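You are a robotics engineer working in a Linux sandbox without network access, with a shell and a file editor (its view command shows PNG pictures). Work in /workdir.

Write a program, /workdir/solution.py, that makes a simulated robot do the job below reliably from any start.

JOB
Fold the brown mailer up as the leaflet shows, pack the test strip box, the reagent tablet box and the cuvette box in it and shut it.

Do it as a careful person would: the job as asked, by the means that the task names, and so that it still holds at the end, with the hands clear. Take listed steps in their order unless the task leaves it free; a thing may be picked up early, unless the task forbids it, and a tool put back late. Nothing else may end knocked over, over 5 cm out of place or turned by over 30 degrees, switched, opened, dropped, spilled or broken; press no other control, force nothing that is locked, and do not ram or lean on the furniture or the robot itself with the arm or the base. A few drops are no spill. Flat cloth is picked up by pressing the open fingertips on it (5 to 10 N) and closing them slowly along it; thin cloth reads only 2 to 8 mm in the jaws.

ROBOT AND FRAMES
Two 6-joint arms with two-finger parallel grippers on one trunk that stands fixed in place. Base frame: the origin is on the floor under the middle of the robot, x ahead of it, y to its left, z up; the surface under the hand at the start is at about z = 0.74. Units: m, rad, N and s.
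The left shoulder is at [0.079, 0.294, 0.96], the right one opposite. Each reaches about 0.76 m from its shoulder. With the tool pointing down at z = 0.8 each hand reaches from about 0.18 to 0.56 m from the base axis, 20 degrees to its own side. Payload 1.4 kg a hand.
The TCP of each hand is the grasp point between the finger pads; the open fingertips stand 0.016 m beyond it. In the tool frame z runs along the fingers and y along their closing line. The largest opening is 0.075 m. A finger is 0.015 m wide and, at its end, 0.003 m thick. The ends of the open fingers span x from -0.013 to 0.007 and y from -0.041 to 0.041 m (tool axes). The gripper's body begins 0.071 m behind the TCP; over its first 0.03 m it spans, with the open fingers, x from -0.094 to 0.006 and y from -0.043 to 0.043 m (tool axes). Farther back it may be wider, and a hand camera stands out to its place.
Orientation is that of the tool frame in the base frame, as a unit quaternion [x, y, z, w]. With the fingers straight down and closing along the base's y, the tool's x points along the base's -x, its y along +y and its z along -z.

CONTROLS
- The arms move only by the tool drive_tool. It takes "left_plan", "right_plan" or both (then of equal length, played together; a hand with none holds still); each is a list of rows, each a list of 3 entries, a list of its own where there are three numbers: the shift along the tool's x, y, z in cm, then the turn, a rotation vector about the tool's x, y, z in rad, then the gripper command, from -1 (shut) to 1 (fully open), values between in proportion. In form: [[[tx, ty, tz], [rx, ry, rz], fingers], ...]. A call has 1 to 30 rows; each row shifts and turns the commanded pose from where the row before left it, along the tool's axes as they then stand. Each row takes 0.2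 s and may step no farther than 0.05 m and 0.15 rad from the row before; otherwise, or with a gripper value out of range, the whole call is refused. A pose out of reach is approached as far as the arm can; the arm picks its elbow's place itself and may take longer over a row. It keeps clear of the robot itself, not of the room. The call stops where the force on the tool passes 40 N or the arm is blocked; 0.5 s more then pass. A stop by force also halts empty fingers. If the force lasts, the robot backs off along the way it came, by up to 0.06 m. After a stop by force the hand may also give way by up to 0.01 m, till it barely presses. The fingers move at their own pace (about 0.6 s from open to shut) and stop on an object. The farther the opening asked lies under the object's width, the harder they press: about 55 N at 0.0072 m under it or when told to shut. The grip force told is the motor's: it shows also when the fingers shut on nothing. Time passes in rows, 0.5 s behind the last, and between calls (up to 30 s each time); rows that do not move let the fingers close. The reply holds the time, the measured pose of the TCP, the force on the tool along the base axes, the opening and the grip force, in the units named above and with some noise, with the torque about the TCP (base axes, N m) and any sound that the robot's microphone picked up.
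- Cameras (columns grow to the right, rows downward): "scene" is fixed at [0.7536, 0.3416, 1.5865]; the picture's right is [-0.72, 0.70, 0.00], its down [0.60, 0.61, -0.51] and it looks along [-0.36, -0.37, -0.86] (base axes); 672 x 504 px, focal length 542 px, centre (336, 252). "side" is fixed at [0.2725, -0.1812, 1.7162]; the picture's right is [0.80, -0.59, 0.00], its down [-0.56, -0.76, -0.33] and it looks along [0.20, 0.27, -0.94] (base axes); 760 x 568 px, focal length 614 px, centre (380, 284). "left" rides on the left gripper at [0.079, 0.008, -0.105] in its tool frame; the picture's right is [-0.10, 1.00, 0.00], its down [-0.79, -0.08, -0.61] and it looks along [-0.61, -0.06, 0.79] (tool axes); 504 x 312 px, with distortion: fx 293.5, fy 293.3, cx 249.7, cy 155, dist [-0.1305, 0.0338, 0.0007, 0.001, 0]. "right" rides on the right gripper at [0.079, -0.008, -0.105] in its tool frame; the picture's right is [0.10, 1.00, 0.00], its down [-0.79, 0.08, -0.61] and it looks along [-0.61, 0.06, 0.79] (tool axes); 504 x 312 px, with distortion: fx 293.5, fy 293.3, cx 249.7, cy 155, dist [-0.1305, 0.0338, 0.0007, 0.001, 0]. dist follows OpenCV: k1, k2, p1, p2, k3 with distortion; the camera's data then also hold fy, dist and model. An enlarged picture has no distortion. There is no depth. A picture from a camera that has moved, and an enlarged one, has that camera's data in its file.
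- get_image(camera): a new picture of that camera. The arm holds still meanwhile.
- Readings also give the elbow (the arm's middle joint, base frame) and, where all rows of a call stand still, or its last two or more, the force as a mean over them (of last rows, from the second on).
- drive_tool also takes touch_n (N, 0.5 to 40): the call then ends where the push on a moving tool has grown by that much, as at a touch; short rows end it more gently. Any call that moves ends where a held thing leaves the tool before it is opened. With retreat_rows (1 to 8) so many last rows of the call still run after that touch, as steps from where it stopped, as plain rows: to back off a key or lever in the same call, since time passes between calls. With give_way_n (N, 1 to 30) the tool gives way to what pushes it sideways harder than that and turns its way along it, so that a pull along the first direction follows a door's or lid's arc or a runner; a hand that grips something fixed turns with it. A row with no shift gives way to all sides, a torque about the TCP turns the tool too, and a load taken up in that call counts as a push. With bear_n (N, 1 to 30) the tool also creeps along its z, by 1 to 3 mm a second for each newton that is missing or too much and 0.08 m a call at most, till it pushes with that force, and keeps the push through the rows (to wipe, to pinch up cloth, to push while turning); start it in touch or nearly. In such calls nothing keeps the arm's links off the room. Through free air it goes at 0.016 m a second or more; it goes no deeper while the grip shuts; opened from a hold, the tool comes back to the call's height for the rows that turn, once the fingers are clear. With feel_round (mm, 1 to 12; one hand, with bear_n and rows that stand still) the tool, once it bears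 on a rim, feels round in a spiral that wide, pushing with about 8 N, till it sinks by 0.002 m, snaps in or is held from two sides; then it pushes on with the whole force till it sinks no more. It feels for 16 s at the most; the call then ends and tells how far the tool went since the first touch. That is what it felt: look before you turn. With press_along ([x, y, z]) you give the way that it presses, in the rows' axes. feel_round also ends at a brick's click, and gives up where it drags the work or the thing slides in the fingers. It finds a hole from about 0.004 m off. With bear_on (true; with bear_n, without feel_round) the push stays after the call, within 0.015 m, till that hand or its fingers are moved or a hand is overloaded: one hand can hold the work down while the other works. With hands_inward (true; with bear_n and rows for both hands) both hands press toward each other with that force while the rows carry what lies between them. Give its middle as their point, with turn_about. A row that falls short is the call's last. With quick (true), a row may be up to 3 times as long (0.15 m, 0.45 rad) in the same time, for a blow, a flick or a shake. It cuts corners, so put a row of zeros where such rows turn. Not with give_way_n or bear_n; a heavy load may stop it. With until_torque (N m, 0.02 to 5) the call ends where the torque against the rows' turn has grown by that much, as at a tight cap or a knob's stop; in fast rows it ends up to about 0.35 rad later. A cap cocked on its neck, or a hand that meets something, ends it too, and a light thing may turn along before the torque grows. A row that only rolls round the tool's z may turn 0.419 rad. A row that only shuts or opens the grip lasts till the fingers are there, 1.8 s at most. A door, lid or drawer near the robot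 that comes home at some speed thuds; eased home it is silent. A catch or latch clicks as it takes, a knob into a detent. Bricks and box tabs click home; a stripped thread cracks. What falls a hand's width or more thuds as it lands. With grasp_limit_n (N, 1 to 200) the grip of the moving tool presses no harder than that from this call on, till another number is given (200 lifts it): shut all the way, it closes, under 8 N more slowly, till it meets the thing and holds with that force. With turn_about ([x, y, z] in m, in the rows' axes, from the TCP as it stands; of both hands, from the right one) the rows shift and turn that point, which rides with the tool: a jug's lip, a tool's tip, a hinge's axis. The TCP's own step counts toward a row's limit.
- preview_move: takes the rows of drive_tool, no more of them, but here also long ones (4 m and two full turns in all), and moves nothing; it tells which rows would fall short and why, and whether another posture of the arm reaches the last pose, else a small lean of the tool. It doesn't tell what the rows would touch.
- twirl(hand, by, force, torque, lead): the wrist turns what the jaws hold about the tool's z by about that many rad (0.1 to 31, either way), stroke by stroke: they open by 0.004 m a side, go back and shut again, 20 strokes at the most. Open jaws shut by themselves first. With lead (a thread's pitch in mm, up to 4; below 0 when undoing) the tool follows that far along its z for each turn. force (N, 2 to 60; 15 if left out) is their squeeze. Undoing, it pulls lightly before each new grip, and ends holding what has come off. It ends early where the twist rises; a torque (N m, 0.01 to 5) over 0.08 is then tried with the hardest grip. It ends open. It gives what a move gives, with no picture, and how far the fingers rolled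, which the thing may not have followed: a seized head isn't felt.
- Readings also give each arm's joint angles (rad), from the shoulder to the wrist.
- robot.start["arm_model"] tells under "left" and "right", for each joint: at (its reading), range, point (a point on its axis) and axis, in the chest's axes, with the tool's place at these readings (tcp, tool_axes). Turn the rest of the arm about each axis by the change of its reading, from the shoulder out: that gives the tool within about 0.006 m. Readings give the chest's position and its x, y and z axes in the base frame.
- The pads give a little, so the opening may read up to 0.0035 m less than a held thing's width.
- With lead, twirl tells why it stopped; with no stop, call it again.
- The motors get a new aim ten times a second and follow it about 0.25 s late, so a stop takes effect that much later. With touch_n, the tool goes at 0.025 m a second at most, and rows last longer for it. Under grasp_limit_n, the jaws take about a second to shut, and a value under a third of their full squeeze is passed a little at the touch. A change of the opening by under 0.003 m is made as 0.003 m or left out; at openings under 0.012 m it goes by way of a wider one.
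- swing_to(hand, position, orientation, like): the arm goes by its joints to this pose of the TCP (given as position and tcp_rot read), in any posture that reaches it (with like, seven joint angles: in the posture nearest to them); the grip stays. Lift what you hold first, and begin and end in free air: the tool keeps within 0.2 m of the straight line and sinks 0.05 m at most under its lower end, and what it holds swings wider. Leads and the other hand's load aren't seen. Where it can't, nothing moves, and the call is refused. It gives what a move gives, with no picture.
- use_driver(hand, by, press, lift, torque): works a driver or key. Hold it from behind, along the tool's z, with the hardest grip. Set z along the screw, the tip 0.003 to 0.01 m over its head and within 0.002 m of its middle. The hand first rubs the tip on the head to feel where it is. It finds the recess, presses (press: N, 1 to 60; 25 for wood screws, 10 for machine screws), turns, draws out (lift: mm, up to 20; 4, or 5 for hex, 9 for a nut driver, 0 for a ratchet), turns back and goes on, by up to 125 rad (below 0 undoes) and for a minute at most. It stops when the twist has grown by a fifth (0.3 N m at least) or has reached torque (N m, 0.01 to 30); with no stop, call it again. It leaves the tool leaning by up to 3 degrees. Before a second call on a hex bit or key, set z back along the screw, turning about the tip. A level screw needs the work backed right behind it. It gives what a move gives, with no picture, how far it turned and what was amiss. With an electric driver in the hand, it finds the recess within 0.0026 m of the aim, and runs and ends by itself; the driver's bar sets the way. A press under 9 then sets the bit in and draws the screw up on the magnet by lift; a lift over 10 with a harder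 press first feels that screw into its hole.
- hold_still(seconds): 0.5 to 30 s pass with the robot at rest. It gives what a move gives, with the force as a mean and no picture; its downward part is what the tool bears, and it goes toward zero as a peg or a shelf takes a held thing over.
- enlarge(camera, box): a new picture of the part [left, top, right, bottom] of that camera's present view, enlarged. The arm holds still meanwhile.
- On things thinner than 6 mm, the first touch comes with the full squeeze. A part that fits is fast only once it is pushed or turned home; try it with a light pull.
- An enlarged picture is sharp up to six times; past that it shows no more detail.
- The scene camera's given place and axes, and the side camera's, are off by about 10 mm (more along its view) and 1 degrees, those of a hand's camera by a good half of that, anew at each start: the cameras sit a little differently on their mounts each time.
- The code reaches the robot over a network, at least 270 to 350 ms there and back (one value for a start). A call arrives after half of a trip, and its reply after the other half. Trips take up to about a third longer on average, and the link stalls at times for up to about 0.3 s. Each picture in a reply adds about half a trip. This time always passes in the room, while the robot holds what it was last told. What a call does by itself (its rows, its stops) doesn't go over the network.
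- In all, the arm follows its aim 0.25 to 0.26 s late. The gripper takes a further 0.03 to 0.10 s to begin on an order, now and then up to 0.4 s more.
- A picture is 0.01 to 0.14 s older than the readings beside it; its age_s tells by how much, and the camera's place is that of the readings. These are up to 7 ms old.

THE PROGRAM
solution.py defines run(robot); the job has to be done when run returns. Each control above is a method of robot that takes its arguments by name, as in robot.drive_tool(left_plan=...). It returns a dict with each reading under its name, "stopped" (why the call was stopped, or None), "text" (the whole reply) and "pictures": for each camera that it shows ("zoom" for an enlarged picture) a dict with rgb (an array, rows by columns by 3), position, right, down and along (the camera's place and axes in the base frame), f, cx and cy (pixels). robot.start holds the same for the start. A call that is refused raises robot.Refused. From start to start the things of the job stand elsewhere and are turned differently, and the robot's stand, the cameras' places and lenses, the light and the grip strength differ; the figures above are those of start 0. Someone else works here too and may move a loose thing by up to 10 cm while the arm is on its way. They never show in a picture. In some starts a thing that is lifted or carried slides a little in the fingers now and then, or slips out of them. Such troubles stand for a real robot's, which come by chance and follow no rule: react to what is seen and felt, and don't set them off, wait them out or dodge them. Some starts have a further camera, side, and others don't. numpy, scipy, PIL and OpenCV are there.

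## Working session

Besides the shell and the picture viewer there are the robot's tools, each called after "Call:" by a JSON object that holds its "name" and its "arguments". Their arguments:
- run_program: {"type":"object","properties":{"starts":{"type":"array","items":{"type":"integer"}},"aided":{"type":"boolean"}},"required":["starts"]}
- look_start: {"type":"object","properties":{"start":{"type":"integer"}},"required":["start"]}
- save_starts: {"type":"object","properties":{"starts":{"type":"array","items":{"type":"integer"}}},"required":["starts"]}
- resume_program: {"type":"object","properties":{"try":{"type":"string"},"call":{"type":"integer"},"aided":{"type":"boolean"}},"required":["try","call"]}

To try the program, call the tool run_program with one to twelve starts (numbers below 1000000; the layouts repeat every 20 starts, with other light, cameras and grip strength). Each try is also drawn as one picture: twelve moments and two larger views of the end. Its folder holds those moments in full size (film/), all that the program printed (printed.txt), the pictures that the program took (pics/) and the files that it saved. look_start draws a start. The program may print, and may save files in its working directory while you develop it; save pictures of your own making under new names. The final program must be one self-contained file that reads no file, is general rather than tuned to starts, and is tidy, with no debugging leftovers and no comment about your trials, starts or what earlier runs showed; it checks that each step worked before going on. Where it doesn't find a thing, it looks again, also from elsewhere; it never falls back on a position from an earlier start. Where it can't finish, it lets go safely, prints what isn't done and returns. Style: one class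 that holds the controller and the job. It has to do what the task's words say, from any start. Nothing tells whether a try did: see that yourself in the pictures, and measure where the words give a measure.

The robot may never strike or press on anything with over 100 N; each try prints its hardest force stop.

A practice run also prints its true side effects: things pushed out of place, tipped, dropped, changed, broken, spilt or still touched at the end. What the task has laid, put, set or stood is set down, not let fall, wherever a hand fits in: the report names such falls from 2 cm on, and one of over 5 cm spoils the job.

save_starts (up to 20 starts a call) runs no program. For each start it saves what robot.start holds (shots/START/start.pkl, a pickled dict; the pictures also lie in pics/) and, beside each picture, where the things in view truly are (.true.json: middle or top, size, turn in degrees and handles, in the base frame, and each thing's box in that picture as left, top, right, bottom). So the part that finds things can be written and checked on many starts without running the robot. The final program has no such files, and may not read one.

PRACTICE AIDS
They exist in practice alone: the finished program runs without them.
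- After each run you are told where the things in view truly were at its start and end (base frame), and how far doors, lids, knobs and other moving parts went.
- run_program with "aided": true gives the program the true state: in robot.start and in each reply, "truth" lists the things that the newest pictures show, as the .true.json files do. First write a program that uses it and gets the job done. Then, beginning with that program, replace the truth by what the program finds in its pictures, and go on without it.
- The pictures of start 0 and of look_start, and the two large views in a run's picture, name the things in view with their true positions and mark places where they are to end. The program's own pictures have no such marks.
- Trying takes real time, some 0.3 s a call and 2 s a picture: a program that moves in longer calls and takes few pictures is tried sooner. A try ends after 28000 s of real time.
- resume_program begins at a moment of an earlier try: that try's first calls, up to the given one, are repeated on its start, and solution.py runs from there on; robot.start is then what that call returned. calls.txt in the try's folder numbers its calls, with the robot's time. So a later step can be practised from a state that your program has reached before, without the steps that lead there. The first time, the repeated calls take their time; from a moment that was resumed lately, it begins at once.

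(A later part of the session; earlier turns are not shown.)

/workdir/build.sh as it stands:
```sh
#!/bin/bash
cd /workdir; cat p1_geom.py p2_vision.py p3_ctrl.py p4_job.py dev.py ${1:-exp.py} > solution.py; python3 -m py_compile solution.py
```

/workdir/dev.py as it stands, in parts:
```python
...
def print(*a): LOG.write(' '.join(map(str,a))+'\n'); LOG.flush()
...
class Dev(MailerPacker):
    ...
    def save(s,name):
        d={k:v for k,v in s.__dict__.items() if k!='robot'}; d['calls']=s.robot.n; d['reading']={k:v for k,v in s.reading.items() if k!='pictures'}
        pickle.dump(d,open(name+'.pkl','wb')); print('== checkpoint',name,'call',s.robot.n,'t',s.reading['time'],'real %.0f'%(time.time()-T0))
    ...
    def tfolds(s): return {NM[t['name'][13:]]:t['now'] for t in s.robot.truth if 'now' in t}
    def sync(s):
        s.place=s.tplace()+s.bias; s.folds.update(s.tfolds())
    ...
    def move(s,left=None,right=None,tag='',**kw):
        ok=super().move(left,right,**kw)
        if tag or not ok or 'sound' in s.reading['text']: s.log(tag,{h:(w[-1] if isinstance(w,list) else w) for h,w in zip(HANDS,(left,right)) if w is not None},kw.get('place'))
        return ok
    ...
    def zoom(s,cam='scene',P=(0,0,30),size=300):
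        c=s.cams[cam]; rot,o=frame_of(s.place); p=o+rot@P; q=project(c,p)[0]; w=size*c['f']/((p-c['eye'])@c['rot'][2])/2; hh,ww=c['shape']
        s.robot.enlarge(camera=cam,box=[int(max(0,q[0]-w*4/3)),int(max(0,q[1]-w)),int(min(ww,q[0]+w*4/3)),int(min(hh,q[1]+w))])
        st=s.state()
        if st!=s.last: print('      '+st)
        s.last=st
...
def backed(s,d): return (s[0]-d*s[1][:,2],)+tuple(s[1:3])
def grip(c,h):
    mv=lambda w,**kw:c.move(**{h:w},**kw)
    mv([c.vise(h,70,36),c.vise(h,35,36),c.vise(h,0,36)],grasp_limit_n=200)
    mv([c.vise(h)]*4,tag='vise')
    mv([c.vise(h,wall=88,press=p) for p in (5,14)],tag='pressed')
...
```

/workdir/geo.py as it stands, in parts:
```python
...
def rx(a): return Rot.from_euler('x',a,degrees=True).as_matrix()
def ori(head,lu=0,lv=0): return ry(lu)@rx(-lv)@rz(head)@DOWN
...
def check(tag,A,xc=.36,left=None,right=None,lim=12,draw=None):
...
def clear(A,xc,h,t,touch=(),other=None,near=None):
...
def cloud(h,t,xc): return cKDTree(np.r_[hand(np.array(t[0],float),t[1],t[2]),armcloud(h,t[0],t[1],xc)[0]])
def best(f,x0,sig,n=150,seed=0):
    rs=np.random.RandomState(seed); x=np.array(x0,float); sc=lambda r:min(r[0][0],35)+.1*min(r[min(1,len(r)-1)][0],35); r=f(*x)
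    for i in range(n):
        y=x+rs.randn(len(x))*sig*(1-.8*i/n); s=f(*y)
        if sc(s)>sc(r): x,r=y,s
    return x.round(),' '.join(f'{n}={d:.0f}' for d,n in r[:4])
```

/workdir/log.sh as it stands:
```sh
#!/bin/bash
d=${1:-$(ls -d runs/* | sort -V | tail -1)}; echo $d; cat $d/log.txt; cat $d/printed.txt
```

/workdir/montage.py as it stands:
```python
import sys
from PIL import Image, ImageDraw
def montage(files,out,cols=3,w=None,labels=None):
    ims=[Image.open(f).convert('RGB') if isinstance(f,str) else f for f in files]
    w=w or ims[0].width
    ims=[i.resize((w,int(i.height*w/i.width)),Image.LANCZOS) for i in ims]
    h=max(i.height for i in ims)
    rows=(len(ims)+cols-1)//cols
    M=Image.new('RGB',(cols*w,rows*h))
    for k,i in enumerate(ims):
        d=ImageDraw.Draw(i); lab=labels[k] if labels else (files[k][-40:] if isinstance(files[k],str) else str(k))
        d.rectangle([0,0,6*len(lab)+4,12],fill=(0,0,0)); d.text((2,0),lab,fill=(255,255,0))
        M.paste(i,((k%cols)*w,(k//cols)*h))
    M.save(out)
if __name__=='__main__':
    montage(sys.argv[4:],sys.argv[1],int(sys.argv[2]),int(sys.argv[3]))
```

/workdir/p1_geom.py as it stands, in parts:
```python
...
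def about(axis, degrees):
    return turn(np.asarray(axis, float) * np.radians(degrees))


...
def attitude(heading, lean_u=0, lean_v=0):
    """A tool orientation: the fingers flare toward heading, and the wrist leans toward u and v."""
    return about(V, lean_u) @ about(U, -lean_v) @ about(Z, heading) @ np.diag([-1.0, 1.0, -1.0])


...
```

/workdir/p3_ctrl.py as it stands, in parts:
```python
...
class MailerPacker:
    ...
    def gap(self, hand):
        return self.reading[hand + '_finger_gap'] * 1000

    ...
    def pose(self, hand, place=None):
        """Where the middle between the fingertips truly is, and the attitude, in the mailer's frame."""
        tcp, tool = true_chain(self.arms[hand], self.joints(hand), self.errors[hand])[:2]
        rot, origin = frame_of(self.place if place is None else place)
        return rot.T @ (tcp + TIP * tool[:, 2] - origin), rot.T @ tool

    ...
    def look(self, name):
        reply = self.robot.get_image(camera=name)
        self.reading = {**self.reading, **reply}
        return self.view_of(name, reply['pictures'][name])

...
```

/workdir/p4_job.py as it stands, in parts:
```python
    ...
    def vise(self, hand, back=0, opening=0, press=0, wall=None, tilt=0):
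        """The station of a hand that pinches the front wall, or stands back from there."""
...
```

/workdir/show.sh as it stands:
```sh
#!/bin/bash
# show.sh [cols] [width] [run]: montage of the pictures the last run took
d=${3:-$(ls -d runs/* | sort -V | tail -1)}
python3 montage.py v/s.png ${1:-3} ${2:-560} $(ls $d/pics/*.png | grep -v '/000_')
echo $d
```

```bash
cd /workdir; ./log.sh
```

```text
runs/043_start16
regrip #112 | r [-54.7 -59.7  31.6] e[ 0.8 -1.7 -1.9] F[ 2.  1. -2.] g30.3 
      M[0. 0.] 0deg front=87.2 lbe=79.1 lfe=87.5 lw=5.4 rbe=-12.8 rfe=-32.0 rt=1.0
behind #114 | l [90.2 78.6 40.7] e[-1.8 -1.4  2.7] F[2. 0. 0.] g0.0 
      M[ 3. -1.] 0deg back=74.2 front=89.0 lbe=79.0 lfe=87.5 lw=8.5 rfe=-32.0 rt=1.0
nudge #115 | l [55.  79.1 40.9] e[-5.  -0.9  0.9] F[ 5.  1. -0.] g0.0 
      M[0. 1.] 2deg tilt2 z2 back=92.6 front=91.0 lbe=79.0 lfe=87.5 lw=8.4 rfe=-32.0 rt=1.0
off #116 | l [ 78.5 169.1  60.1] e[-1.5 -0.9  0.1] F[-6. -2.  2.] g0.0 
      M[0. 0.] 2deg back=87.7 front=89.2 lbe=79.0 lw=8.4 rbe=-12.8 rfe=-32.0 rt=1.0
tilt #117 | l [-10.  248.3  13.2] e[-2.  -1.7  2.2] F[-2. -1.  3.] g0.0 | r [-51.8 -63.6  46.1] e[ 1.  -2.  -2.1] F[ 3.  1. -3.] g2.4 
      M[ 1. -1.] 0deg tilt7 z14 back=86.3 front=86.7 rbe=-12.8 rfe=-32.0 ro=2.9 rt=1.0
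down #119 | r [-54.5 -61.8  29.6] e[-1.1 -3.8 -3.9] F[-2. -1. 14.] g2.4 
      M[ 2. -1.] 0deg back=85.4 front=90.2 lbe=79.0 lfe=87.5 li=5.2 lo=9.6 lt=5.8 rbe=-12.8 rfe=-32.0 ro=0.8 rt=1.0
up #120 | l [-11.  117.2  81.8] e[-3.  -3.6  3.6] F[ 1.  1. -2.] g60.9 
      M[ 2. -1.] 0deg front=90.2 lbe=88.4 lfe=89.1 li=6.4 lo=84.9 lt=7.2 lw=8.3 rbe=-12.8 rfe=-32.0 ro=0.8 rt=1.0
roll7 #121 | l [-13.7  83.5  73.6] e[-5.7 -2.1  0.9] F[-2.  3.  4.] g60.9 
      M[ 2. -1.] 0deg front=90.3 lbe=90.1 lfe=90.0 li=13.4 lo=90.4 lt=30.6 lw=8.3 rbe=-12.8 rfe=-32.0 ro=0.8 rt=1.0
roll9 #122 | l [-13.6  77.3  53.3] e[-5.6  1.7 -0.3] F[-2.  3.  4.] g53.1 
      M[ 2. -2.] 0deg back=82.0 front=90.2 lbe=89.9 lfe=89.9 li=20.9 lo=90.3 lt=75.4 lw=8.3 rfe=-32.0 ro=0.8 rt=1.0
roll11 #123 | l [-15.2  85.2  26.8] e[-7.2  7.2 -1.2] F[-2.  3.  3.] g48.0 
      M[ 2. -1.] 0deg back=82.8 front=90.2 lbe=89.7 lfe=89.7 li=63.2 lo=90.2 lt=81.2 lw=8.3 rfe=-32.0 ro=0.8 rt=1.0
roll #124 | l [-13.9  85.7  19.6] e[-5.9  6.7 -0.4] F[ 1. -1.  3.] g45.0 
      M[ 2. -1.] 0deg back=83.2 front=90.2 lbe=89.5 lfe=89.5 li=64.8 lo=89.8 lt=85.0 lw=8.3 rfe=-32.0 ro=0.8 rt=1.0
== checkpoint straddle call 124 t 264.9 real 96
pinch #125 | l [-12.   93.1  21. ] e[-4.   0.1 -1. ] F[ 2. -2.  0.] g8.4 
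      M[ 3. -2.] 0deg back=83.5 front=90.2 lbe=89.7 lfe=89.7 li=114.5 lo=90.2 lt=65.4 lw=8.3 rfe=-32.0 ro=0.8 rt=1.0
hard down #126 | l [-14.5  93.2  18. ] e[-6.5  0.2  0. ] F[ 1. -2. 16.] g8.4 
      M[ 3. -2.] 0deg back=83.5 front=90.3 lbe=89.7 lfe=89.7 li=114.8 lo=90.2 lt=65.1 lw=8.3 rfe=-32.0 ro=0.8 rt=1.0
open #127 | l [-8.7 88.7 22.7] e[-0.7 -4.3  2.7] F[-1.  0.  1.] g24.3 
      M[ 3. -2.] 0deg back=83.5 front=90.3 lbe=89.3 lfe=89.4 li=99.9 lo=88.8 lt=63.9 lw=8.3 rfe=-32.0 ro=0.8 rt=1.0
off #128 | l [-61.   92.3 119.9] e[-1.3 -0.7  0.8] F[-1.  1. -2.] g30.3 
      M[ 3. -2.] 0deg back=83.1 front=90.3 lfe=87.5 li=64.4 lo=51.2 lt=45.2 lw=8.3 rbe=-12.8 rfe=-32.0 ro=0.8 rt=1.0
== checkpoint sideL call 129 t 271.6 real 122
```

```bash
cd /workdir
cat > exp.py <<'E'
def run(robot):
    c=Dev(robot,'043_start16/straddle.pkl'); c.sync(); h='left'; k=1; mv=lambda w,**kw:c.move(**{h:w},**kw)
    R=attitude(0,-28,0)
    for N in (7,10,14,20):
        mv([([-8,k*93,16],R,0)]*10,grasp_limit_n=N,tag=f'pinch{N}')
    mv([([-8,k*93,12],R,0,-14*Z)]*3,tag='down')
    mv([([-8,k*93,14],R,0)]*3,tag='easy')
    c.move(right=[c.vise('right',wall=90)]+[c.vise('right',0,30)]*3+[c.vise('right',70,60)])
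    c.save('pinched')
    c.move(right=[([-10,-10,110],attitude(-60,-10,-10),75)]*2,tag='cam'); c.look('right')
    c.move(right=[([0,20,90],attitude(90,0,-60),75)]*2,tag='cam'); c.look('right')
    c.robot.enlarge(camera='right',box=[150,60,350,220])
E
./build.sh
```

```text
(no output)
```

Call:
{"name": "resume_program", "arguments": {"try": "043_start16", "call": 124, "aided": true}}

```text
start 16: the program ran to its end; ended at 289 s after 12 calls; force stops 0; side effects: kit box left side is still touched; kit box left inner is still touched; kit box flap is still touched; picture: runs/044_start16/film.png
truly, at the start (base frame, m): brown mailer middle [0.356, 0.009, 0.741], turned -85.0 degrees; test strip box middle [0.516, 0.378, 0.748], turned 173.0 degrees; brown mailer inside top [0.36, 0.01, 0.743], turned -85.0 degrees; reagent tablet box middle [0.301, 0.296, 0.749], turned -110.0 degrees; cuvette box middle [0.278, -0.244, 0.748], turned -64.0 degrees; brown mailer right outer wall middle [0.367, -0.119, 0.741], turned to -0.0 degrees (shut 90.0, open 0.0); brown mailer right front ear middle [0.284, -0.117, 0.741], turned to -0.0 degrees (shut 90.0, open 0.0); brown mailer right wall top middle [0.371, -0.153, 0.741], turned to 0.0 degrees (shut 90.0, open 0.0); brown mailer left inner wall middle [0.338, 0.204, 0.741], turned to 0.0 degrees (shut 90.0, open 0.0); brown mailer right inner wall middle [0.374, -0.186, 0.741], turned to 0.0 degrees (shut 90.0, open 0.0); brown mailer front wall middle [0.272, 0.002, 0.741], turned to 0.0 degrees (shut 90.0, open 0.0); brown mailer right back ear middle [0.449, -0.102, 0.741], turned to 0.0 degrees (shut 90.0, open 0.0); brown mailer left wall top middle [0.341, 0.171, 0.741], turned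 to 0.0 degrees (shut 90.0, open 0.0); brown mailer back wall middle [0.44, 0.017, 0.741], turned to -0.0 degrees (shut 90.0, open 0.0); brown mailer left outer wall middle [0.344, 0.138, 0.741], turned to -0.0 degrees (shut 90.0, open 0.0); brown mailer left back ear middle [0.428, 0.135, 0.741], turned to 0.0 degrees (shut 90.0, open 0.0)
truly, at the end (base frame, m): brown mailer middle [0.404, -0.009, 0.741], turned -89.0 degrees; test strip box middle [0.516, 0.378, 0.748], turned 173.0 degrees; brown mailer inside top [0.408, -0.009, 0.743], turned -89.0 degrees; reagent tablet box middle [0.301, 0.296, 0.749], turned -110.0 degrees; cuvette box middle [0.25, -0.258, 0.748], turned -47.0 degrees; brown mailer left front ear middle [0.373, 0.085, 0.771], turned to 89.6 degrees (shut 90.0, open 0.0); brown mailer left inner wall middle [0.403, 0.082, 0.775], turned to 110.2 degrees (shut 90.0, open 0.0); brown mailer left outer wall middle [0.403, 0.089, 0.772], turned to 90.1 degrees (shut 90.0, open 0.0); brown mailer left wall top middle [0.403, 0.085, 0.804], turned to 69.9 degrees (shut 90.0, open 0.0); brown mailer left back ear middle [0.437, 0.086, 0.773], turned to 89.6 degrees (shut 90.0, open 0.0); brown mailer lid middle [0.473, -0.008, 0.854], turned to -1.4 degrees (shut 90.0, open 0.0); brown mailer front wall middle [0.35, -0.01, 0.772], turned to 89.7 degrees (shut 90.0, open 0.0); brown mailer tuck flap middle [0.484, -0.008, 0.932], turned to 0.4 degrees (shut 90.0, open 0.0); brown mailer left lid wing middle [0.468, 0.101, 0.855], turned to 8.3 degrees (shut 90.0, open 0.0); brown mailer back wall middle [0.462, -0.009, 0.772], turned to 83.3 degrees (shut 90.0, open 0.0); brown mailer right lid wing middle [0.474, -0.118, 0.854], turned to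 0.1 degrees (shut 90.0, open 0.0)
truly, parts that move: brown mailer right outer wall turns from 90 (shut) to 0 (open) degrees: -0 at the start, -0 to 2.9 on the way, 0.7 at the end; brown mailer right front ear turns from 90 (shut) to 0 (open) degrees: -0 at the start, -32 to -0 on the way, -32 at the end; brown mailer right wall top turns from 90 (shut) to 0 (open) degrees: 0 at the start, 0 to 1 on the way, 1 at the end; brown mailer left inner wall turns from 90 (shut) to 0 (open) degrees: 0 at the start, 0 to 110.7 on the way, 110.2 at the end; brown mailer right inner wall turns from 90 (shut) to 0 (open) degrees: 0 at the start, 0 to 0.4 on the way, 0.4 at the end; brown mailer front wall turns from 90 (shut) to 0 (open) degrees: 0 at the start, 0 to 91 on the way, 89.7 at the end; brown mailer right back ear turns from 90 (shut) to 0 (open) degrees: 0 at the start, -12.8 to 0 on the way, -12.8 at the end; brown mailer left wall top turns from 90 (shut) to 0 (open) degrees: 0 at the start, 0 to 87.7 on the way, 69.9 at the end
```

```bash
cd /workdir; ./log.sh; ./show.sh 3 600
```

```text
runs/044_start16
pinch7 #125 | l [-9.3 88.6 17.7] e[-1.3 -4.4  1.7] F[-1. -1.  0.] g21.9 
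      M[ 1. -1.] 0deg back=83.6 front=89.9 lbe=89.3 lfe=89.4 li=77.1 lo=88.9 lt=87.7 lw=8.3 rfe=-32.0 ro=0.8 rt=1.0
pinch10 #126 | l [-9.3 88.9 18.1] e[-1.3 -4.1  2.1] F[ 2. -1. -1.] g18.3 
      M[ 1. -1.] 0deg back=83.6 front=89.7 lbe=89.4 lfe=89.5 li=90.2 lo=89.6 lt=78.3 lw=8.3 rfe=-32.0 ro=0.8 rt=1.0
pinch14 #127 | l [-9.4 89.2 18.2] e[-1.4 -3.8  2.2] F[ 2. -1.  0.] g17.1 
      M[ 1. -1.] 0deg back=83.6 front=89.7 lbe=89.5 lfe=89.5 li=95.2 lo=90.0 lt=74.8 lw=8.3 rfe=-32.0 ro=0.8 rt=1.0
pinch20 #128 | l [-9.5 92.3 18.2] e[-1.5 -0.7  2.2] F[ 1. -0.  2.] g8.7 
      M[ 1. -1.] 0deg back=83.5 front=89.8 lbe=89.5 lfe=89.5 li=110.7 lo=90.0 lt=69.4 lw=8.3 rfe=-32.0 ro=0.8 rt=1.0
down #129 | l [-11.3  93.6  15.1] e[-3.3  0.6  3.1] F[-1.  0. 24.] g8.7 
      M[ 1. -1.] 0deg back=83.5 front=89.8 lbe=89.5 lfe=89.5 li=110.5 lo=90.0 lt=69.6 lw=8.3 rfe=-32.0 ro=0.8 rt=1.0
easy #130 | l [-8.5 94.1 17.4] e[-0.5  1.1  3.4] F[-3.  2.  5.] g8.7 
      M[ 1. -1.] 0deg back=83.5 front=89.8 lbe=89.7 lfe=89.7 li=110.2 lo=90.2 lt=69.8 lw=8.3 rfe=-32.0 ro=0.8 rt=1.0
== checkpoint pinched call 131 t 281.2 real 157
cam #132 | r [ -9.9 -10.  109. ] e[ 0.1  0.  -1. ] F[-3. -2.  0.] g74.7 
      M[ 1. -1.] 0deg back=83.4 front=89.7 lbe=89.6 lfe=89.6 li=110.2 lo=90.1 lt=69.9 lw=8.3 lid=-1.4
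cam #134 | r [ -9.8 -10.1 106.8] e[ -9.8 -30.1  16.8] F[ 1. -0. -1.] g74.7 right hand out of reach, approached as far as the arm can: row 1 (row 1: the arm would meet the other arm; short by 0.001 m and 0. 
      M[ 1. -1.] 0deg back=83.3 front=89.7 lbe=89.6 lfe=89.6 li=110.2 lo=90.1 lt=69.9 lw=8.3 lid=-1.4
runs/044_start16
```

View /workdir/v/s.png

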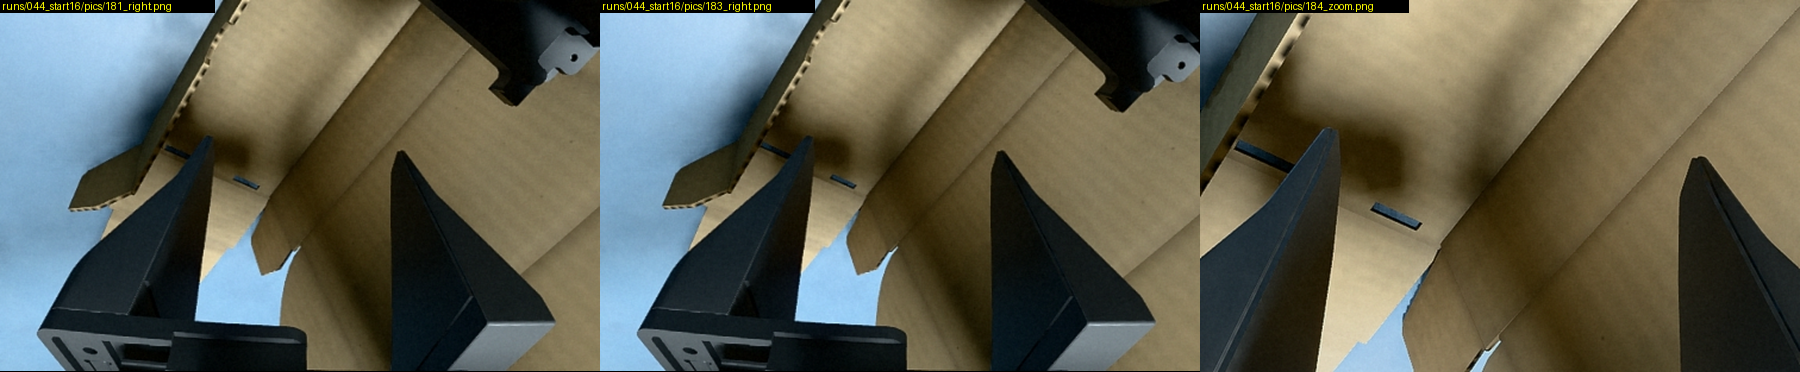

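```bash
cd /workdir; cat > t.py <<'E'
from geo import *
A=dict(F=90,B=84,lid=0,lfe=90,lbe=90,lw=8,lo=90,lt=70,li=110)
for xc in (.39,):
  for plu,pu in ((-28,-20),(-42,-6)):
    PIN=([pu,95,22],ori(0,plu,0),9); check('pin',A,xc,left=PIN,lim=10); oc=cloud('left',PIN,xc)
    def g(hd,lu,lv,u):
        R=rx(-lv)@ori(hd,lu,0); u=min(u,42)
        return sorted(clear(A,xc,'right',([u,95,68],R,0),touch=('lt','li','lo','lbe','lfe'),other=oc,near=35)+[(75+lv,'lean')])
    for x0 in ((0,-28,-45,30),(90,-5,-45,35),(45,-20,-45,30),(-45,-20,-45,30)):
        print(plu,best(g,x0,[12,6,5,4],n=70))
E
time python3 t.py
```

```text
pin        | l F=4 lfe=3 lo=-0 lt=1 li=0
-28 (array([ 65., -32., -32.,  29.]), 'hh=0 li=25 lw=25 lt=25')
-28 (array([ 96., -20., -36.,  25.]), 'hh=0 lw=30 li=30 B=31')
-28 (array([ 96., -16., -30.,  19.]), 'hh=0 lid=31 li=32 lt=32')
-28 (array([-42., -40., -36.,  16.]), 'hh=0 li=20 lt=21 lid=22')
pin        | l F=2 lfe=3 lbe=9 lo=-0 lt=1 li=0
-42 (array([ 73., -28., -29.,  27.]), 'hh=0 lw=26 li=27 lt=27')
-42 (array([ 96., -21., -34.,  25.]), 'hh=0 li=30 lw=30 lt=31')
-42 (array([ 92., -25., -36.,  27.]), 'hh=0 li=28 lw=28 B=29')
-42 (array([-32., -46., -36.,  28.]), 'hh=0 li=17 lt=18 lid=18')
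real	0m24.705s
user	0m48.523s
sys	0m0.076s
```

```bash
cd /workdir; cat > t.py <<'E'
from geo import *
import itertools
A=dict(F=90,B=84,lid=0,lfe=90,lbe=90,lw=8,lo=90,lt=70,li=110)
xc=.39
for plu,pu in ((-28,-20),(-42,-6)):
    PIN=([pu,95,22],ori(0,plu,0),9); oc=cloud('left',PIN,xc); res=[]
    for hd,lu,lv,u in itertools.product((-60,-30,0,45,90),(-35,-22,-10,0),(-45,-55,-65),(28,40)):
        r=clear(A,xc,'right',([u,95,68],rx(-lv)@ori(hd,lu,0),0),touch=('lt','li','lo','lbe','lfe'),other=oc,near=35)
        res.append((r[0][0],(hd,lu,lv,u),' '.join(f'{n}={d:.0f}' for d,n in r[:3])))
    for r in sorted(res,reverse=True)[:6]: print(plu,r[1:])
E
time python3 t.py
```

```text
-28 ((90, -22, -65, 40), 'hh=0 lw=16 lid=16')
-28 ((45, -35, -65, 28), 'hh=0 lid=8 F=11')
-28 ((90, -22, -65, 28), 'hh=0 F=6 base=17')
-28 ((90, -10, -55, 28), 'hh=0 lid=9 flap=15')
-28 ((45, -35, -55, 28), 'hh=0 lid=9 flap=10')
-28 ((90, -22, -55, 40), 'hh=0 lw=16 B=16')
-42 ((45, -35, -65, 28), 'hh=1 lid=8 F=11')
-42 ((90, -22, -65, 28), 'hh=0 F=6 base=17')
-42 ((90, -22, -55, 28), 'hh=0 F=6 rfe=26')
-42 ((90, -22, -65, 40), 'hh=0 lw=16 lid=16')
-42 ((90, -10, -65, 28), 'hh=0 lid=8 flap=15')
-42 ((90, -22, -55, 40), 'hh=0 lw=16 B=16')
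real	0m13.064s
user	0m25.329s
sys	0m0.383s
```

```bash
cd /workdir; cat > exp.py <<'E'
def run(robot):
    c=Dev(robot,'044_start16/pinched.pkl'); c.sync(); h='left'; k=1; mv=lambda w,**kw:c.move(**{h:w},**kw)
    R=attitude(0,-28,0)
    for N in (12,9,7,5):
        mv([([-8,k*93,17],R,0,-2*Z)]*6,grasp_limit_n=N,tag=f'pinch{N}')
        mv([([-8,k*93,13],R,0,-N*Z*.8)]*2+[([-8,k*93,13],R,0)],tag='down')
        mv([([-8,k*93,17],R,0)],tag='up')
    for N in (4,3):
        mv([([-8,k*93,17],R,0,-2*Z)]*8,grasp_limit_n=N,tag=f'pinch{N}')
E
./build.sh
```

```text
(no output)
```

Call:
{"name": "resume_program", "arguments": {"try": "044_start16", "call": 131, "aided": true}}

```text
start 16: the program ran to its end; ended at 304 s after 14 calls; force stops 0; side effects: kit box left side is still touched; kit box left inner is still touched; picture: runs/045_start16/film.png
truly, at the start (base frame, m): brown mailer middle [0.356, 0.009, 0.741], turned -85.0 degrees; test strip box middle [0.516, 0.378, 0.748], turned 173.0 degrees; brown mailer inside top [0.36, 0.01, 0.743], turned -85.0 degrees; reagent tablet box middle [0.301, 0.296, 0.749], turned -110.0 degrees; cuvette box middle [0.278, -0.244, 0.748], turned -64.0 degrees; brown mailer right outer wall middle [0.367, -0.119, 0.741], turned to -0.0 degrees (shut 90.0, open 0.0); brown mailer right front ear middle [0.284, -0.117, 0.741], turned to -0.0 degrees (shut 90.0, open 0.0); brown mailer right wall top middle [0.371, -0.153, 0.741], turned to 0.0 degrees (shut 90.0, open 0.0); brown mailer left inner wall middle [0.338, 0.204, 0.741], turned to 0.0 degrees (shut 90.0, open 0.0); brown mailer right inner wall middle [0.374, -0.186, 0.741], turned to 0.0 degrees (shut 90.0, open 0.0); brown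 mailer front wall middle [0.272, 0.002, 0.741], turned to 0.0 degrees (shut 90.0, open 0.0); brown mailer right back ear middle [0.449, -0.102, 0.741], turned to 0.0 degrees (shut 90.0, open 0.0); brown mailer left wall top middle [0.341, 0.171, 0.741], turned to 0.0 degrees (shut 90.0, open 0.0); brown mailer back wall middle [0.44, 0.017, 0.741], turned to -0.0 degrees (shut 90.0, open 0.0); brown mailer left outer wall middle [0.344, 0.138, 0.741], turned to -0.0 degrees (shut 90.0, open 0.0); brown mailer left back ear middle [0.428, 0.135, 0.741], turned to 0.0 degrees (shut 90.0, open 0.0)
truly, at the end (base frame, m): brown mailer middle [0.405, -0.011, 0.742], turned -89.0 degrees; test strip box middle [0.516, 0.378, 0.748], turned 173.0 degrees; brown mailer inside top [0.409, -0.011, 0.743], turned -89.0 degrees; reagent tablet box middle [0.301, 0.296, 0.749], turned -110.0 degrees; cuvette box middle [0.25, -0.258, 0.748], turned -47.0 degrees; brown mailer left front ear middle [0.372, 0.084, 0.771], turned to 89.5 degrees (shut 90.0, open 0.0); brown mailer left inner wall middle [0.403, 0.081, 0.775], turned to 110.3 degrees (shut 90.0, open 0.0); brown mailer left outer wall middle [0.403, 0.087, 0.772], turned to 90.0 degrees (shut 90.0, open 0.0); brown mailer left wall top middle [0.403, 0.084, 0.804], turned to 69.7 degrees (shut 90.0, open 0.0); brown mailer left back ear middle [0.436, 0.085, 0.773], turned to 89.5 degrees (shut 90.0, open 0.0); brown mailer right front ear middle [0.341, -0.127, 0.771], turned to -31.9 degrees (shut 90.0, open 0.0); brown mailer front wall middle [0.351, -0.012, 0.772], turned to 89.7 degrees (shut 90.0, open 0.0); brown mailer left lid wing middle [0.466, 0.1, 0.855], turned to 8.3 degrees (shut 90.0, open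 0.0); brown mailer right outer wall middle [0.408, -0.14, 0.742], turned to 0.4 degrees (shut 90.0, open 0.0); brown mailer back wall middle [0.462, -0.01, 0.772], turned to 83.5 degrees (shut 90.0, open 0.0); brown mailer right lid wing middle [0.474, -0.119, 0.855], turned to 0.1 degrees (shut 90.0, open 0.0)
truly, parts that move: brown mailer right outer wall turns from 90 (shut) to 0 (open) degrees: -0 at the start, -0 to 0.8 on the way, 0.4 at the end; brown mailer right front ear turns from 90 (shut) to 0 (open) degrees: -0 at the start, -32 to -0 on the way, -31.9 at the end; brown mailer right wall top turns from 90 (shut) to 0 (open) degrees: 0 at the start, 0 to 1 on the way, 1 at the end; brown mailer left inner wall turns from 90 (shut) to 0 (open) degrees: 0 at the start, 0 to 110.7 on the way, 110.3 at the end; brown mailer right inner wall turns from 90 (shut) to 0 (open) degrees: 0 at the start, 0 to 0 on the way, 0 at the end; brown mailer front wall turns from 90 (shut) to 0 (open) degrees: 0 at the start, 0 to 90.2 on the way, 89.7 at the end; brown mailer right back ear turns from 90 (shut) to 0 (open) degrees: 0 at the start, 0 to 0 on the way, 0 at the end; brown mailer left wall top turns from 90 (shut) to 0 (open) degrees: 0 at the start, 0 to 87.7 on the way, 69.7 at the end
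```

```bash
cd /workdir; ./log.sh | sed 's/ lw=.*//'
```

```text
runs/045_start16
pinch12 #132 | l [-9.6 94.4 18. ] e[-1.6  1.4  1. ] F[-1. -0.  1.] g8.7 
      M[ 1. -1.] 0deg back=83.5 front=89.7 lbe=89.5 lfe=89.5 li=110.2 lo=90.0 lt=69.9
down #133 | l [-9.7 93.9 17.4] e[-1.7  0.9  4.4] F[-3.  2.  5.] g8.7 
      M[ 1. -1.] 0deg back=83.5 front=89.7 lbe=89.7 lfe=89.7 li=110.2 lo=90.1 lt=69.9
up #134 | l [-9.7 92.8 18.7] e[-1.7 -0.2  1.7] F[ 2. -2. -4.] g8.7 
      M[ 1. -1.] 0deg back=83.5 front=89.7 lbe=89.5 lfe=89.5 li=110.2 lo=90.0 lt=69.9
pinch9 #135 | l [-10.7  92.4  18.4] e[-2.7 -0.6  1.4] F[-1.  1.  1.] g8.7 
      M[-0. -1.] 0deg back=83.5 front=89.7 lbe=89.5 lfe=89.5 li=110.3 lo=90.0 lt=69.8
down #136 | l [-8.5 92.1 17.2] e[-0.5 -0.9  4.2] F[-6.  3.  8.] g8.7 
      M[ 2. -3.] 0deg back=83.5 front=89.7 lbe=89.6 lfe=89.6 li=110.2 lo=90.0 lt=69.9
up #137 | l [-8. 92. 19.] e[ 0. -1.  2.] F[ 3. -3. -3.] g8.7 
      M[ 2. -3.] 0deg back=83.5 front=89.7 lbe=89.5 lfe=89.5 li=110.3 lo=90.0 lt=69.8
pinch7 #138 | l [-10.1  92.3  18.1] e[-2.1 -0.7  1.1] F[0. 1. 1.] g8.7 
      M[ 1. -2.] 0deg back=83.5 front=89.7 lbe=89.5 lfe=89.5 li=110.3 lo=90.0 lt=69.7
down #139 | l [-8.8 92.  17.4] e[-0.8 -1.   4.4] F[-5.  3.  6.] g8.7 
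      M[ 2. -3.] 0deg back=83.5 front=89.7 lbe=89.5 lfe=89.5 li=110.3 lo=90.0 lt=69.8
up #140 | l [-8.7 91.8 18.3] e[-0.7 -1.2  1.3] F[ 1. -0. -0.] g8.7 
pinch5 #141 | l [-9.5 92.5 18. ] e[-1.5 -0.5  1. ] F[ 2. -1. -0.] g8.7 
      M[ 1. -2.] 0deg back=83.5 front=89.7 lbe=89.5 lfe=89.5 li=110.3 lo=90.0 lt=69.8
down #142 | l [-8.  92.5 17.7] e[-0.  -0.5  4.7] F[-3.  3.  5.] g8.7 
      M[ 2. -3.] 0deg back=83.5 front=89.7 lbe=89.5 lfe=89.5 li=110.2 lo=90.0 lt=69.9
up #143 | l [-8.1 92.  18.7] e[-0.1 -1.   1.7] F[ 0. -1. -1.] g8.7 
      M[ 2. -3.] 0deg back=83.5 front=89.7 lbe=89.5 lfe=89.5 li=110.2 lo=90.0 lt=69.8
pinch4 #144 | l [-9.8 93.  18.3] e[-1.8  0.   1.3] F[-1. -0.  1.] g8.7 
      M[ 1. -2.] 0deg back=83.5 front=89.7 lbe=89.5 lfe=89.5 li=110.3 lo=90.0 lt=69.7
pinch3 #145 | l [-9.9 93.1 18.3] e[-1.9  0.1  1.3] F[-0.  0.  0.] g8.7 
```

```bash
cd /workdir; cat > exp.py <<'E'
def run(robot):
    c=Dev(robot,'044_start16/pinched.pkl'); c.sync(); h='left'; k=1; mv=lambda w,**kw:c.move(**{h:w},**kw)
    R=attitude(0,-28,0)
    mv([([-8,k*93,18],R,12.5)]*3,tag='open12')
    for t in (2,4,6,8,10):
        mv([([-8,k*93,16],about(U,t)@R,12.5,-3*Z)]*2,tag=f'tilt{t}')
    for t in (6,3,0):
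        mv([([-8,k*93,15],about(U,t)@R,12.5,-3*Z)]*2,tag=f'tilt{t}')
    mv([([-8,k*93,18],R,24)]*3,tag='open24')
    for N in (5,6,7,9):
        mv([([-8,k*93,16],R,0)]*12,grasp_limit_n=N,tag=f'pinch{N}')
E
./build.sh
```

```text
(no output)
```

Call:
{"name": "resume_program", "arguments": {"try": "044_start16", "call": 131, "aided": true}}

```text
start 16: the program ran to its end; ended at 308 s after 14 calls; force stops 0; side effects: kit box left side is still touched; kit box left inner is still touched; picture: runs/046_start16/film.png
truly, at the start (base frame, m): brown mailer middle [0.356, 0.009, 0.741], turned -85.0 degrees; test strip box middle [0.516, 0.378, 0.748], turned 173.0 degrees; brown mailer inside top [0.36, 0.01, 0.743], turned -85.0 degrees; reagent tablet box middle [0.301, 0.296, 0.749], turned -110.0 degrees; cuvette box middle [0.278, -0.244, 0.748], turned -64.0 degrees; brown mailer right outer wall middle [0.367, -0.119, 0.741], turned to -0.0 degrees (shut 90.0, open 0.0); brown mailer right front ear middle [0.284, -0.117, 0.741], turned to -0.0 degrees (shut 90.0, open 0.0); brown mailer right wall top middle [0.371, -0.153, 0.741], turned to 0.0 degrees (shut 90.0, open 0.0); brown mailer left inner wall middle [0.338, 0.204, 0.741], turned to 0.0 degrees (shut 90.0, open 0.0); brown mailer right inner wall middle [0.374, -0.186, 0.741], turned to 0.0 degrees (shut 90.0, open 0.0); brown mailer front wall middle [0.272, 0.002, 0.741], turned to 0.0 degrees (shut 90.0, open 0.0); brown mailer right back ear middle [0.449, -0.102, 0.741], turned to 0.0 degrees (shut 90.0, open 0.0); brown mailer left wall top middle [0.341, 0.171, 0.741], turned to 0.0 degrees (shut 90.0, open 0.0); brown mailer back wall middle [0.44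, 0.017, 0.741], turned to -0.0 degrees (shut 90.0, open 0.0); brown mailer left outer wall middle [0.344, 0.138, 0.741], turned to -0.0 degrees (shut 90.0, open 0.0); brown mailer left back ear middle [0.428, 0.135, 0.741], turned to 0.0 degrees (shut 90.0, open 0.0)
truly, at the end (base frame, m): brown mailer middle [0.406, -0.011, 0.742], turned -89.0 degrees; test strip box middle [0.516, 0.378, 0.748], turned 173.0 degrees; brown mailer inside top [0.41, -0.01, 0.743], turned -89.0 degrees; reagent tablet box middle [0.301, 0.296, 0.749], turned -110.0 degrees; cuvette box middle [0.25, -0.258, 0.748], turned -47.0 degrees; brown mailer left front ear middle [0.373, 0.084, 0.771], turned to 89.5 degrees (shut 90.0, open 0.0); brown mailer left outer wall middle [0.403, 0.088, 0.772], turned to 89.9 degrees (shut 90.0, open 0.0); brown mailer left inner wall middle [0.404, 0.081, 0.774], turned to 105.6 degrees (shut 90.0, open 0.0); brown mailer left wall top middle [0.404, 0.084, 0.803], turned to 74.6 degrees (shut 90.0, open 0.0); brown mailer left back ear middle [0.437, 0.085, 0.773], turned to 89.5 degrees (shut 90.0, open 0.0); brown mailer right front ear middle [0.341, -0.127, 0.771], turned to -31.9 degrees (shut 90.0, open 0.0); brown mailer front wall middle [0.351, -0.012, 0.772], turned to 89.7 degrees (shut 90.0, open 0.0); brown mailer left lid wing middle [0.467, 0.1, 0.855], turned to 8.3 degrees (shut 90.0, open 0.0); brown mailer right outer wall middle [0.408, -0.139, 0.742], turned to 0.1 degrees (shut 90.0, open 0.0); brown mailer back wall middle [0.463, -0.009, 0.772], turned to 83.3 degrees (shut 90.0, open 0.0); brown mailer right lid wing middle [0.475, -0.118, 0.855], turned to 0.1 degrees (shut 90.0, open 0.0)
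truly, parts that move: brown mailer right outer wall turns from 90 (shut) to 0 (open) degrees: -0 at the start, -0 to 0.7 on the way, 0.1 at the end; brown mailer right front ear turns from 90 (shut) to 0 (open) degrees: -0 at the start, -32 to -0 on the way, -31.9 at the end; brown mailer right wall top turns from 90 (shut) to 0 (open) degrees: 0 at the start, 0 to 0 on the way, 0 at the end; brown mailer left inner wall turns from 90 (shut) to 0 (open) degrees: 0 at the start, 0 to 110.2 on the way, 105.6 at the end; brown mailer right inner wall turns from 90 (shut) to 0 (open) degrees: 0 at the start, 0 to 0 on the way, 0 at the end; brown mailer front wall turns from 90 (shut) to 0 (open) degrees: 0 at the start, 0 to 89.7 on the way, 89.7 at the end; brown mailer right back ear turns from 90 (shut) to 0 (open) degrees: 0 at the start, 0 to 0 on the way, 0 at the end; brown mailer left wall top turns from 90 (shut) to 0 (open) degrees: 0 at the start, 0 to 74.6 on the way, 74.6 at the end
```

```bash
cd /workdir; ./log.sh | sed 's/ lw=.*//; s/front=.* li=/li=/' | paste - - 
```

```text
runs/046_start16	open12 #132 | l [-9.  93.6 18.7] e[-1.   0.6  0.7] F[-1.  0. -1.] g12.6 
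      M[0. 0.] 0deg back=83.5 li=109.3 lo=89.9 lt=69.4	tilt2 #133 | l [-13.1  93.2  15.7] e[-5.1  0.2 -0.3] F[-0.  1.  0.] g12.6 
tilt4 #134 | l [-13.2  92.9  15.9] e[-5.2 -0.1 -0.1] F[-2.  2.  1.] g12.6 	      M[-0. -1.] 0deg back=83.5 li=109.4 lo=89.9 lt=69.3
tilt6 #135 | l [-12.2  91.5  16.7] e[-4.2 -1.5  0.7] F[-1.  1.  1.] g12.9 	      M[-0. -3.] -1deg back=83.5 li=109.6 lo=90.0 lt=69.1
tilt8 #136 | l [-11.5  88.5  16.4] e[-3.5 -4.5  0.4] F[-1.  1.  0.] g12.6 	      M[-0. -8.] -1deg back=83.5 li=109.8 lo=90.3 lt=70.2
tilt10 #137 | l [-11.6  88.2  16.5] e[-3.6 -4.8  0.5] F[-2.  2.  2.] g13.5 	      M[-0. -8.] -1deg back=83.5 li=107.4 lo=90.4 lt=72.7
tilt6 #138 | l [-11.8  90.6  15. ] e[-3.8 -2.4 -0. ] F[ 2. -1. -0.] g12.6 stopped in row 2 (left hand): the held thing left the tool; the commanded pose is now the measured one 	      M[-1. -7.] -1deg back=83.5 li=106.5 lo=89.9 lt=73.3
tilt3 #139 | l [-11.5  94.2  12.4] e[-3.5  1.2 -2.6] F[ 2. -1. -1.] g12.3 	      M[-2. -2.] -2deg back=83.4 li=105.2 lo=89.8 lt=73.9
tilt0 #140 | l [-12.   95.1  11.9] e[-4.   2.1 -3.1] F[ 1. -2. -2.] g12.3 	      M[-2. -1.] -2deg back=83.4 li=105.1 lo=89.8 lt=73.9
open24 #141 | l [-9.1 93.7 16.4] e[-1.1  0.7 -1.6] F[ 1. -1. -1.] g24.3 	      M[-2. -1.] -2deg back=83.4 li=105.1 lo=89.7 lt=73.9
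pinch5 #142 | l [-8.  93.3 16.1] e[-0.   0.3  0.1] F[-0. -0.  0.] g9.3 	      M[ 1. -2.] 0deg back=83.3 li=105.6 lo=89.9 lt=74.6
pinch6 #143 | l [-8.  93.3 16. ] e[-0.   0.3 -0. ] F[-0.  0. -0.] g9.3 	pinch7 #144 | l [-8.  93.3 16. ] e[-0.   0.3 -0. ] F[-1.  0.  1.] g9.3 
pinch9 #145 | l [-8.  93.3 16. ] e[-0.   0.3 -0. ] F[0. 0. 0.] g9.3 	      M[ 2. -2.] 0deg back=83.3 li=105.6 lo=89.9 lt=74.6
```

```bash
cd /workdir
cat > exp.py <<'E'
def run(robot):
    c=Dev(robot,'043_start16/straddle.pkl'); c.sync(); h='left'; k=1; mv=lambda w,**kw:c.move(**{h:w},**kw)
    R=attitude(0,-28,0)
    mv([([-8,k*86,12],R,32)]*2,tag='low')
    for N in (12,15,18,22,26):
        mv([([-8,k*93,10],R,0)]*6,grasp_limit_n=N,tag=f'pinch{N}')
        if c.gap(h)<11: break
    mv([([-8,k*94,10],R,20)]*2,tag='open')
    mv([backed(([-8,k*95,10],R,22),72)],tag='up')
    mv([([-5,k*94.5,74],R,0)]*3+[([-5,k*94.5,68],R,0)],tag='over',grasp_limit_n=200)
    for P in (6,12,18,24,30):
        mv([([-5,k*94.5,66],R,0,-P*Z)]*2,tag=f'press{P}')
    mv([([-5,k*94.5,68],R,0),([-25,k*94.5,110],R,0)],tag='off')
    c.save('sideL')
    c.zoom('scene',(0,k*80,30),220)
E
./build.sh
```

```text
(no output)
```

Call:
{"name": "resume_program", "arguments": {"try": "043_start16", "call": 124, "aided": true}}

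```text
start 16: the program ran to its end; ended at 285 s after 14 calls; force stops 0; side effects: kit box front is still touched; picture: runs/047_start16/film.png
truly, at the start (base frame, m): brown mailer middle [0.356, 0.009, 0.741], turned -85.0 degrees; test strip box middle [0.516, 0.378, 0.748], turned 173.0 degrees; brown mailer inside top [0.36, 0.01, 0.743], turned -85.0 degrees; reagent tablet box middle [0.301, 0.296, 0.749], turned -110.0 degrees; cuvette box middle [0.278, -0.244, 0.748], turned -64.0 degrees; brown mailer right outer wall middle [0.367, -0.119, 0.741], turned to -0.0 degrees (shut 90.0, open 0.0); brown mailer right front ear middle [0.284, -0.117, 0.741], turned to -0.0 degrees (shut 90.0, open 0.0); brown mailer right wall top middle [0.371, -0.153, 0.741], turned to 0.0 degrees (shut 90.0, open 0.0); brown mailer left inner wall middle [0.338, 0.204, 0.741], turned to 0.0 degrees (shut 90.0, open 0.0); brown mailer right inner wall middle [0.374, -0.186, 0.741], turned to 0.0 degrees (shut 90.0, open 0.0); brown mailer front wall middle [0.272, 0.002, 0.741], turned to 0.0 degrees (shut 90.0, open 0.0); brown mailer right back ear middle [0.449, -0.102, 0.741], turned to 0.0 degrees (shut 90.0, open 0.0); brown mailer left wall top middle [0.341, 0.171, 0.741], turned to 0.0 degrees (shut 90.0, open 0.0); brown mailer back wall middle [0.44, 0.017, 0.741], turned to -0.0 degrees (shut 90.0, open 0.0); brown mailer left outer wall middle [0.344, 0.138, 0.741], turned to -0.0 degrees (shut 90.0, open 0.0); brown mailer left back ear middle [0.428, 0.135, 0.741], turned to 0.0 degrees (shut 90.0, open 0.0)
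truly, at the end (base frame, m): brown mailer middle [0.402, -0.008, 0.741], turned -88.0 degrees; test strip box middle [0.516, 0.378, 0.748], turned 173.0 degrees; brown mailer inside top [0.406, -0.008, 0.743], turned -88.0 degrees; reagent tablet box middle [0.301, 0.296, 0.749], turned -110.0 degrees; cuvette box middle [0.25, -0.258, 0.748], turned -47.0 degrees; brown mailer right front ear middle [0.339, -0.125, 0.771], turned to -32.0 degrees (shut 90.0, open 0.0); brown mailer left inner wall middle [0.399, 0.101, 0.806], turned to 59.5 degrees (shut 90.0, open 0.0); brown mailer front wall middle [0.348, -0.01, 0.772], turned to 90.1 degrees (shut 90.0, open 0.0); brown mailer right outer wall middle [0.406, -0.137, 0.742], turned to 0.8 degrees (shut 90.0, open 0.0); brown mailer left wall top middle [0.399, 0.129, 0.791], turned to 48.5 degrees (shut 90.0, open 0.0); brown mailer left front ear middle [0.37, 0.087, 0.771], turned to 87.5 degrees (shut 90.0, open 0.0); brown mailer left lid wing middle [0.462, 0.103, 0.855], turned to 8.3 degrees (shut 90.0, open 0.0); brown mailer left outer wall middle [0.399, 0.11, 0.765], turned to 49.5 degrees (shut 90.0, open 0.0); brown mailer left back ear middle [0.433, 0.091, 0.773], turned to 81.1 degrees (shut 90.0, open 0.0); brown mailer right wall top middle [0.407, -0.171, 0.742], turned to 1.0 degrees (shut 90.0, open 0.0); brown mailer right back ear middle [0.468, -0.125, 0.77], turned to -12.8 degrees (shut 90.0, open 0.0)
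truly, parts that move: brown mailer right outer wall turns from 90 (shut) to 0 (open) degrees: -0 at the start, -0 to 0.8 on the way, 0.8 at the end; brown mailer right front ear turns from 90 (shut) to 0 (open) degrees: -0 at the start, -32 to -0 on the way, -32 at the end; brown mailer right wall top turns from 90 (shut) to 0 (open) degrees: 0 at the start, 0 to 1 on the way, 1 at the end; brown mailer left inner wall turns from 90 (shut) to 0 (open) degrees: 0 at the start, 0 to 110.7 on the way, 59.5 at the end; brown mailer right inner wall turns from 90 (shut) to 0 (open) degrees: 0 at the start, 0 to 0 on the way, 0 at the end; brown mailer front wall turns from 90 (shut) to 0 (open) degrees: 0 at the start, 0 to 90.2 on the way, 90.1 at the end; brown mailer right back ear turns from 90 (shut) to 0 (open) degrees: 0 at the start, -12.8 to 0 on the way, -12.8 at the end; brown mailer left wall top turns from 90 (shut) to 0 (open) degrees: 0 at the start, 0 to 87.9 on the way, 48.5 at the end
```

```bash
cd /workdir; ./log.sh | sed 's/ lw=.*//; s/front=.* li=/li=/' | paste - - 
```

```text
runs/047_start16	low #125 | l [-10.9  83.8  14.6] e[-2.9 -2.2  2.6] F[-2.  0.  3.] g32.1 
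      M[0. 0.] 0deg back=83.5 li=67.6 lo=89.7 lt=87.9	pinch12 #126 | l [-9.1 88.7 12. ] e[-1.1 -4.3  2. ] F[-0.  1.  1.] g21.9 
      M[ 1. -1.] 0deg back=83.7 li=82.9 lo=89.4 lt=83.2	pinch15 #127 | l [-9.8 90.2 12.3] e[-1.8 -2.8  2.3] F[ 3. -2. -0.] g16.2 
      M[ 1. -1.] 0deg back=83.7 li=99.2 lo=90.0 lt=72.6	pinch18 #128 | l [-9.8 93.1 12.2] e[-1.8  0.1  2.2] F[-0.  0.  2.] g8.7 
      M[ 1. -1.] 0deg back=83.7 li=110.7 lo=90.0 lt=69.4	open #129 | l [-8.8 91.6 12.3] e[-0.8 -2.4  2.3] F[ 2. -1.  0.] g19.8 
      M[ 1. -1.] 0deg back=83.7 li=101.6 lo=89.3 lt=70.1	up #130 | l [-43.1  94.1  74.3] e[-1.3 -0.9  0.7] F[ 1.  0. -2.] g21.9 
      M[-1.  0.] 1deg li=60.5 lo=56.3 lt=49.2	over #131 | l [-5.7 93.3 71.1] e[-0.7 -1.2  3.1] F[0. 1. 2.] g0.0 
      M[-1.  0.] 1deg li=62.5 lo=50.3 lt=50.4	press6 #132 | l [-9.7 95.6 66.4] e[-4.7  1.1  0.4] F[ 1. -1.  5.] g0.0 
      M[-1.  0.] 1deg li=64.9 lo=49.3 lt=52.5	press12 #133 | l [-10.7  95.6  65.3] e[-5.7  1.1 -0.7] F[ 2. -1. 10.] g0.0 
      M[-1.  0.] 1deg li=65.1 lo=49.3 lt=52.5	press18 #134 | l [-11.8  96.5  64.2] e[-6.8  2.  -1.8] F[-1.  0. 15.] g0.0 
      M[-1.  0.] 1deg li=65.2 lo=49.3 lt=52.5	press24 #135 | l [-13.3  96.5  62.9] e[-8.3  2.  -3.1] F[-1.  1. 20.] g0.0 
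      M[-1.  0.] 1deg li=66.4 lo=49.4 lt=51.5	press30 #136 | l [-15.2  99.   60.8] e[-10.2   4.5  -5.2] F[ 1. -1. 23.] g0.0 
      M[-1.  0.] 1deg li=67.4 lo=49.3 lt=50.9	off #137 | l [-27.   93.4 111. ] e[-2.  -1.1  1. ] F[ 0.  1. -2.] g0.0 
      M[-1.  0.] 1deg li=59.5 lo=49.5 lt=48.5	== checkpoint sideL call 137 t 284.8 real 60
```

```bash
cd /workdir; cat > exp.py <<'E'
def run(robot):
    c=Dev(robot,'043_start16/straddle.pkl'); c.sync(); h='left'; k=1; mv=lambda w,**kw:c.move(**{h:w},**kw)
    R=attitude(0,-28,0)
    mv([([-8,k*86,22],R,32)]*2,tag='low')
    for N in (18,22,26):
        mv([([-8,k*93,23],R,0)]*6,grasp_limit_n=N,tag=f'pinch{N}')
        if c.gap(h)<11: break
    for z,P in ((22,10),(20,16),(17,20),(14,22),(11,22),(8,22)):
        mv([([-8,k*94,z],R,0,-P*Z)]*2,tag=f'slide{z}')
    mv([([-8,k*94,c.pose(h)[0][2]+2],R,0)]*2,tag='easy')
    mv([([-8,k*94,14],R,20)]*2,tag='open')
    if c.tfolds()['left outer']<89.5: return
    mv([backed(([-8,k*95,10],R,22),72)],tag='up')
    mv([([-5,k*94.5,74],R,0)]*3+[([-5,k*94.5,68],R,0)],tag='over',grasp_limit_n=200)
    for P in (6,12,18,24,30):
        mv([([-5,k*94.5,66],R,0,-P*Z)]*2,tag=f'press{P}')
    mv([([-5,k*94.5,68],R,0),([-25,k*94.5,110],R,0)],tag='off')
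    c.save('sideL')
    c.zoom('scene',(0,k*80,30),220)
E
./build.sh
```

```text
(no output)
```

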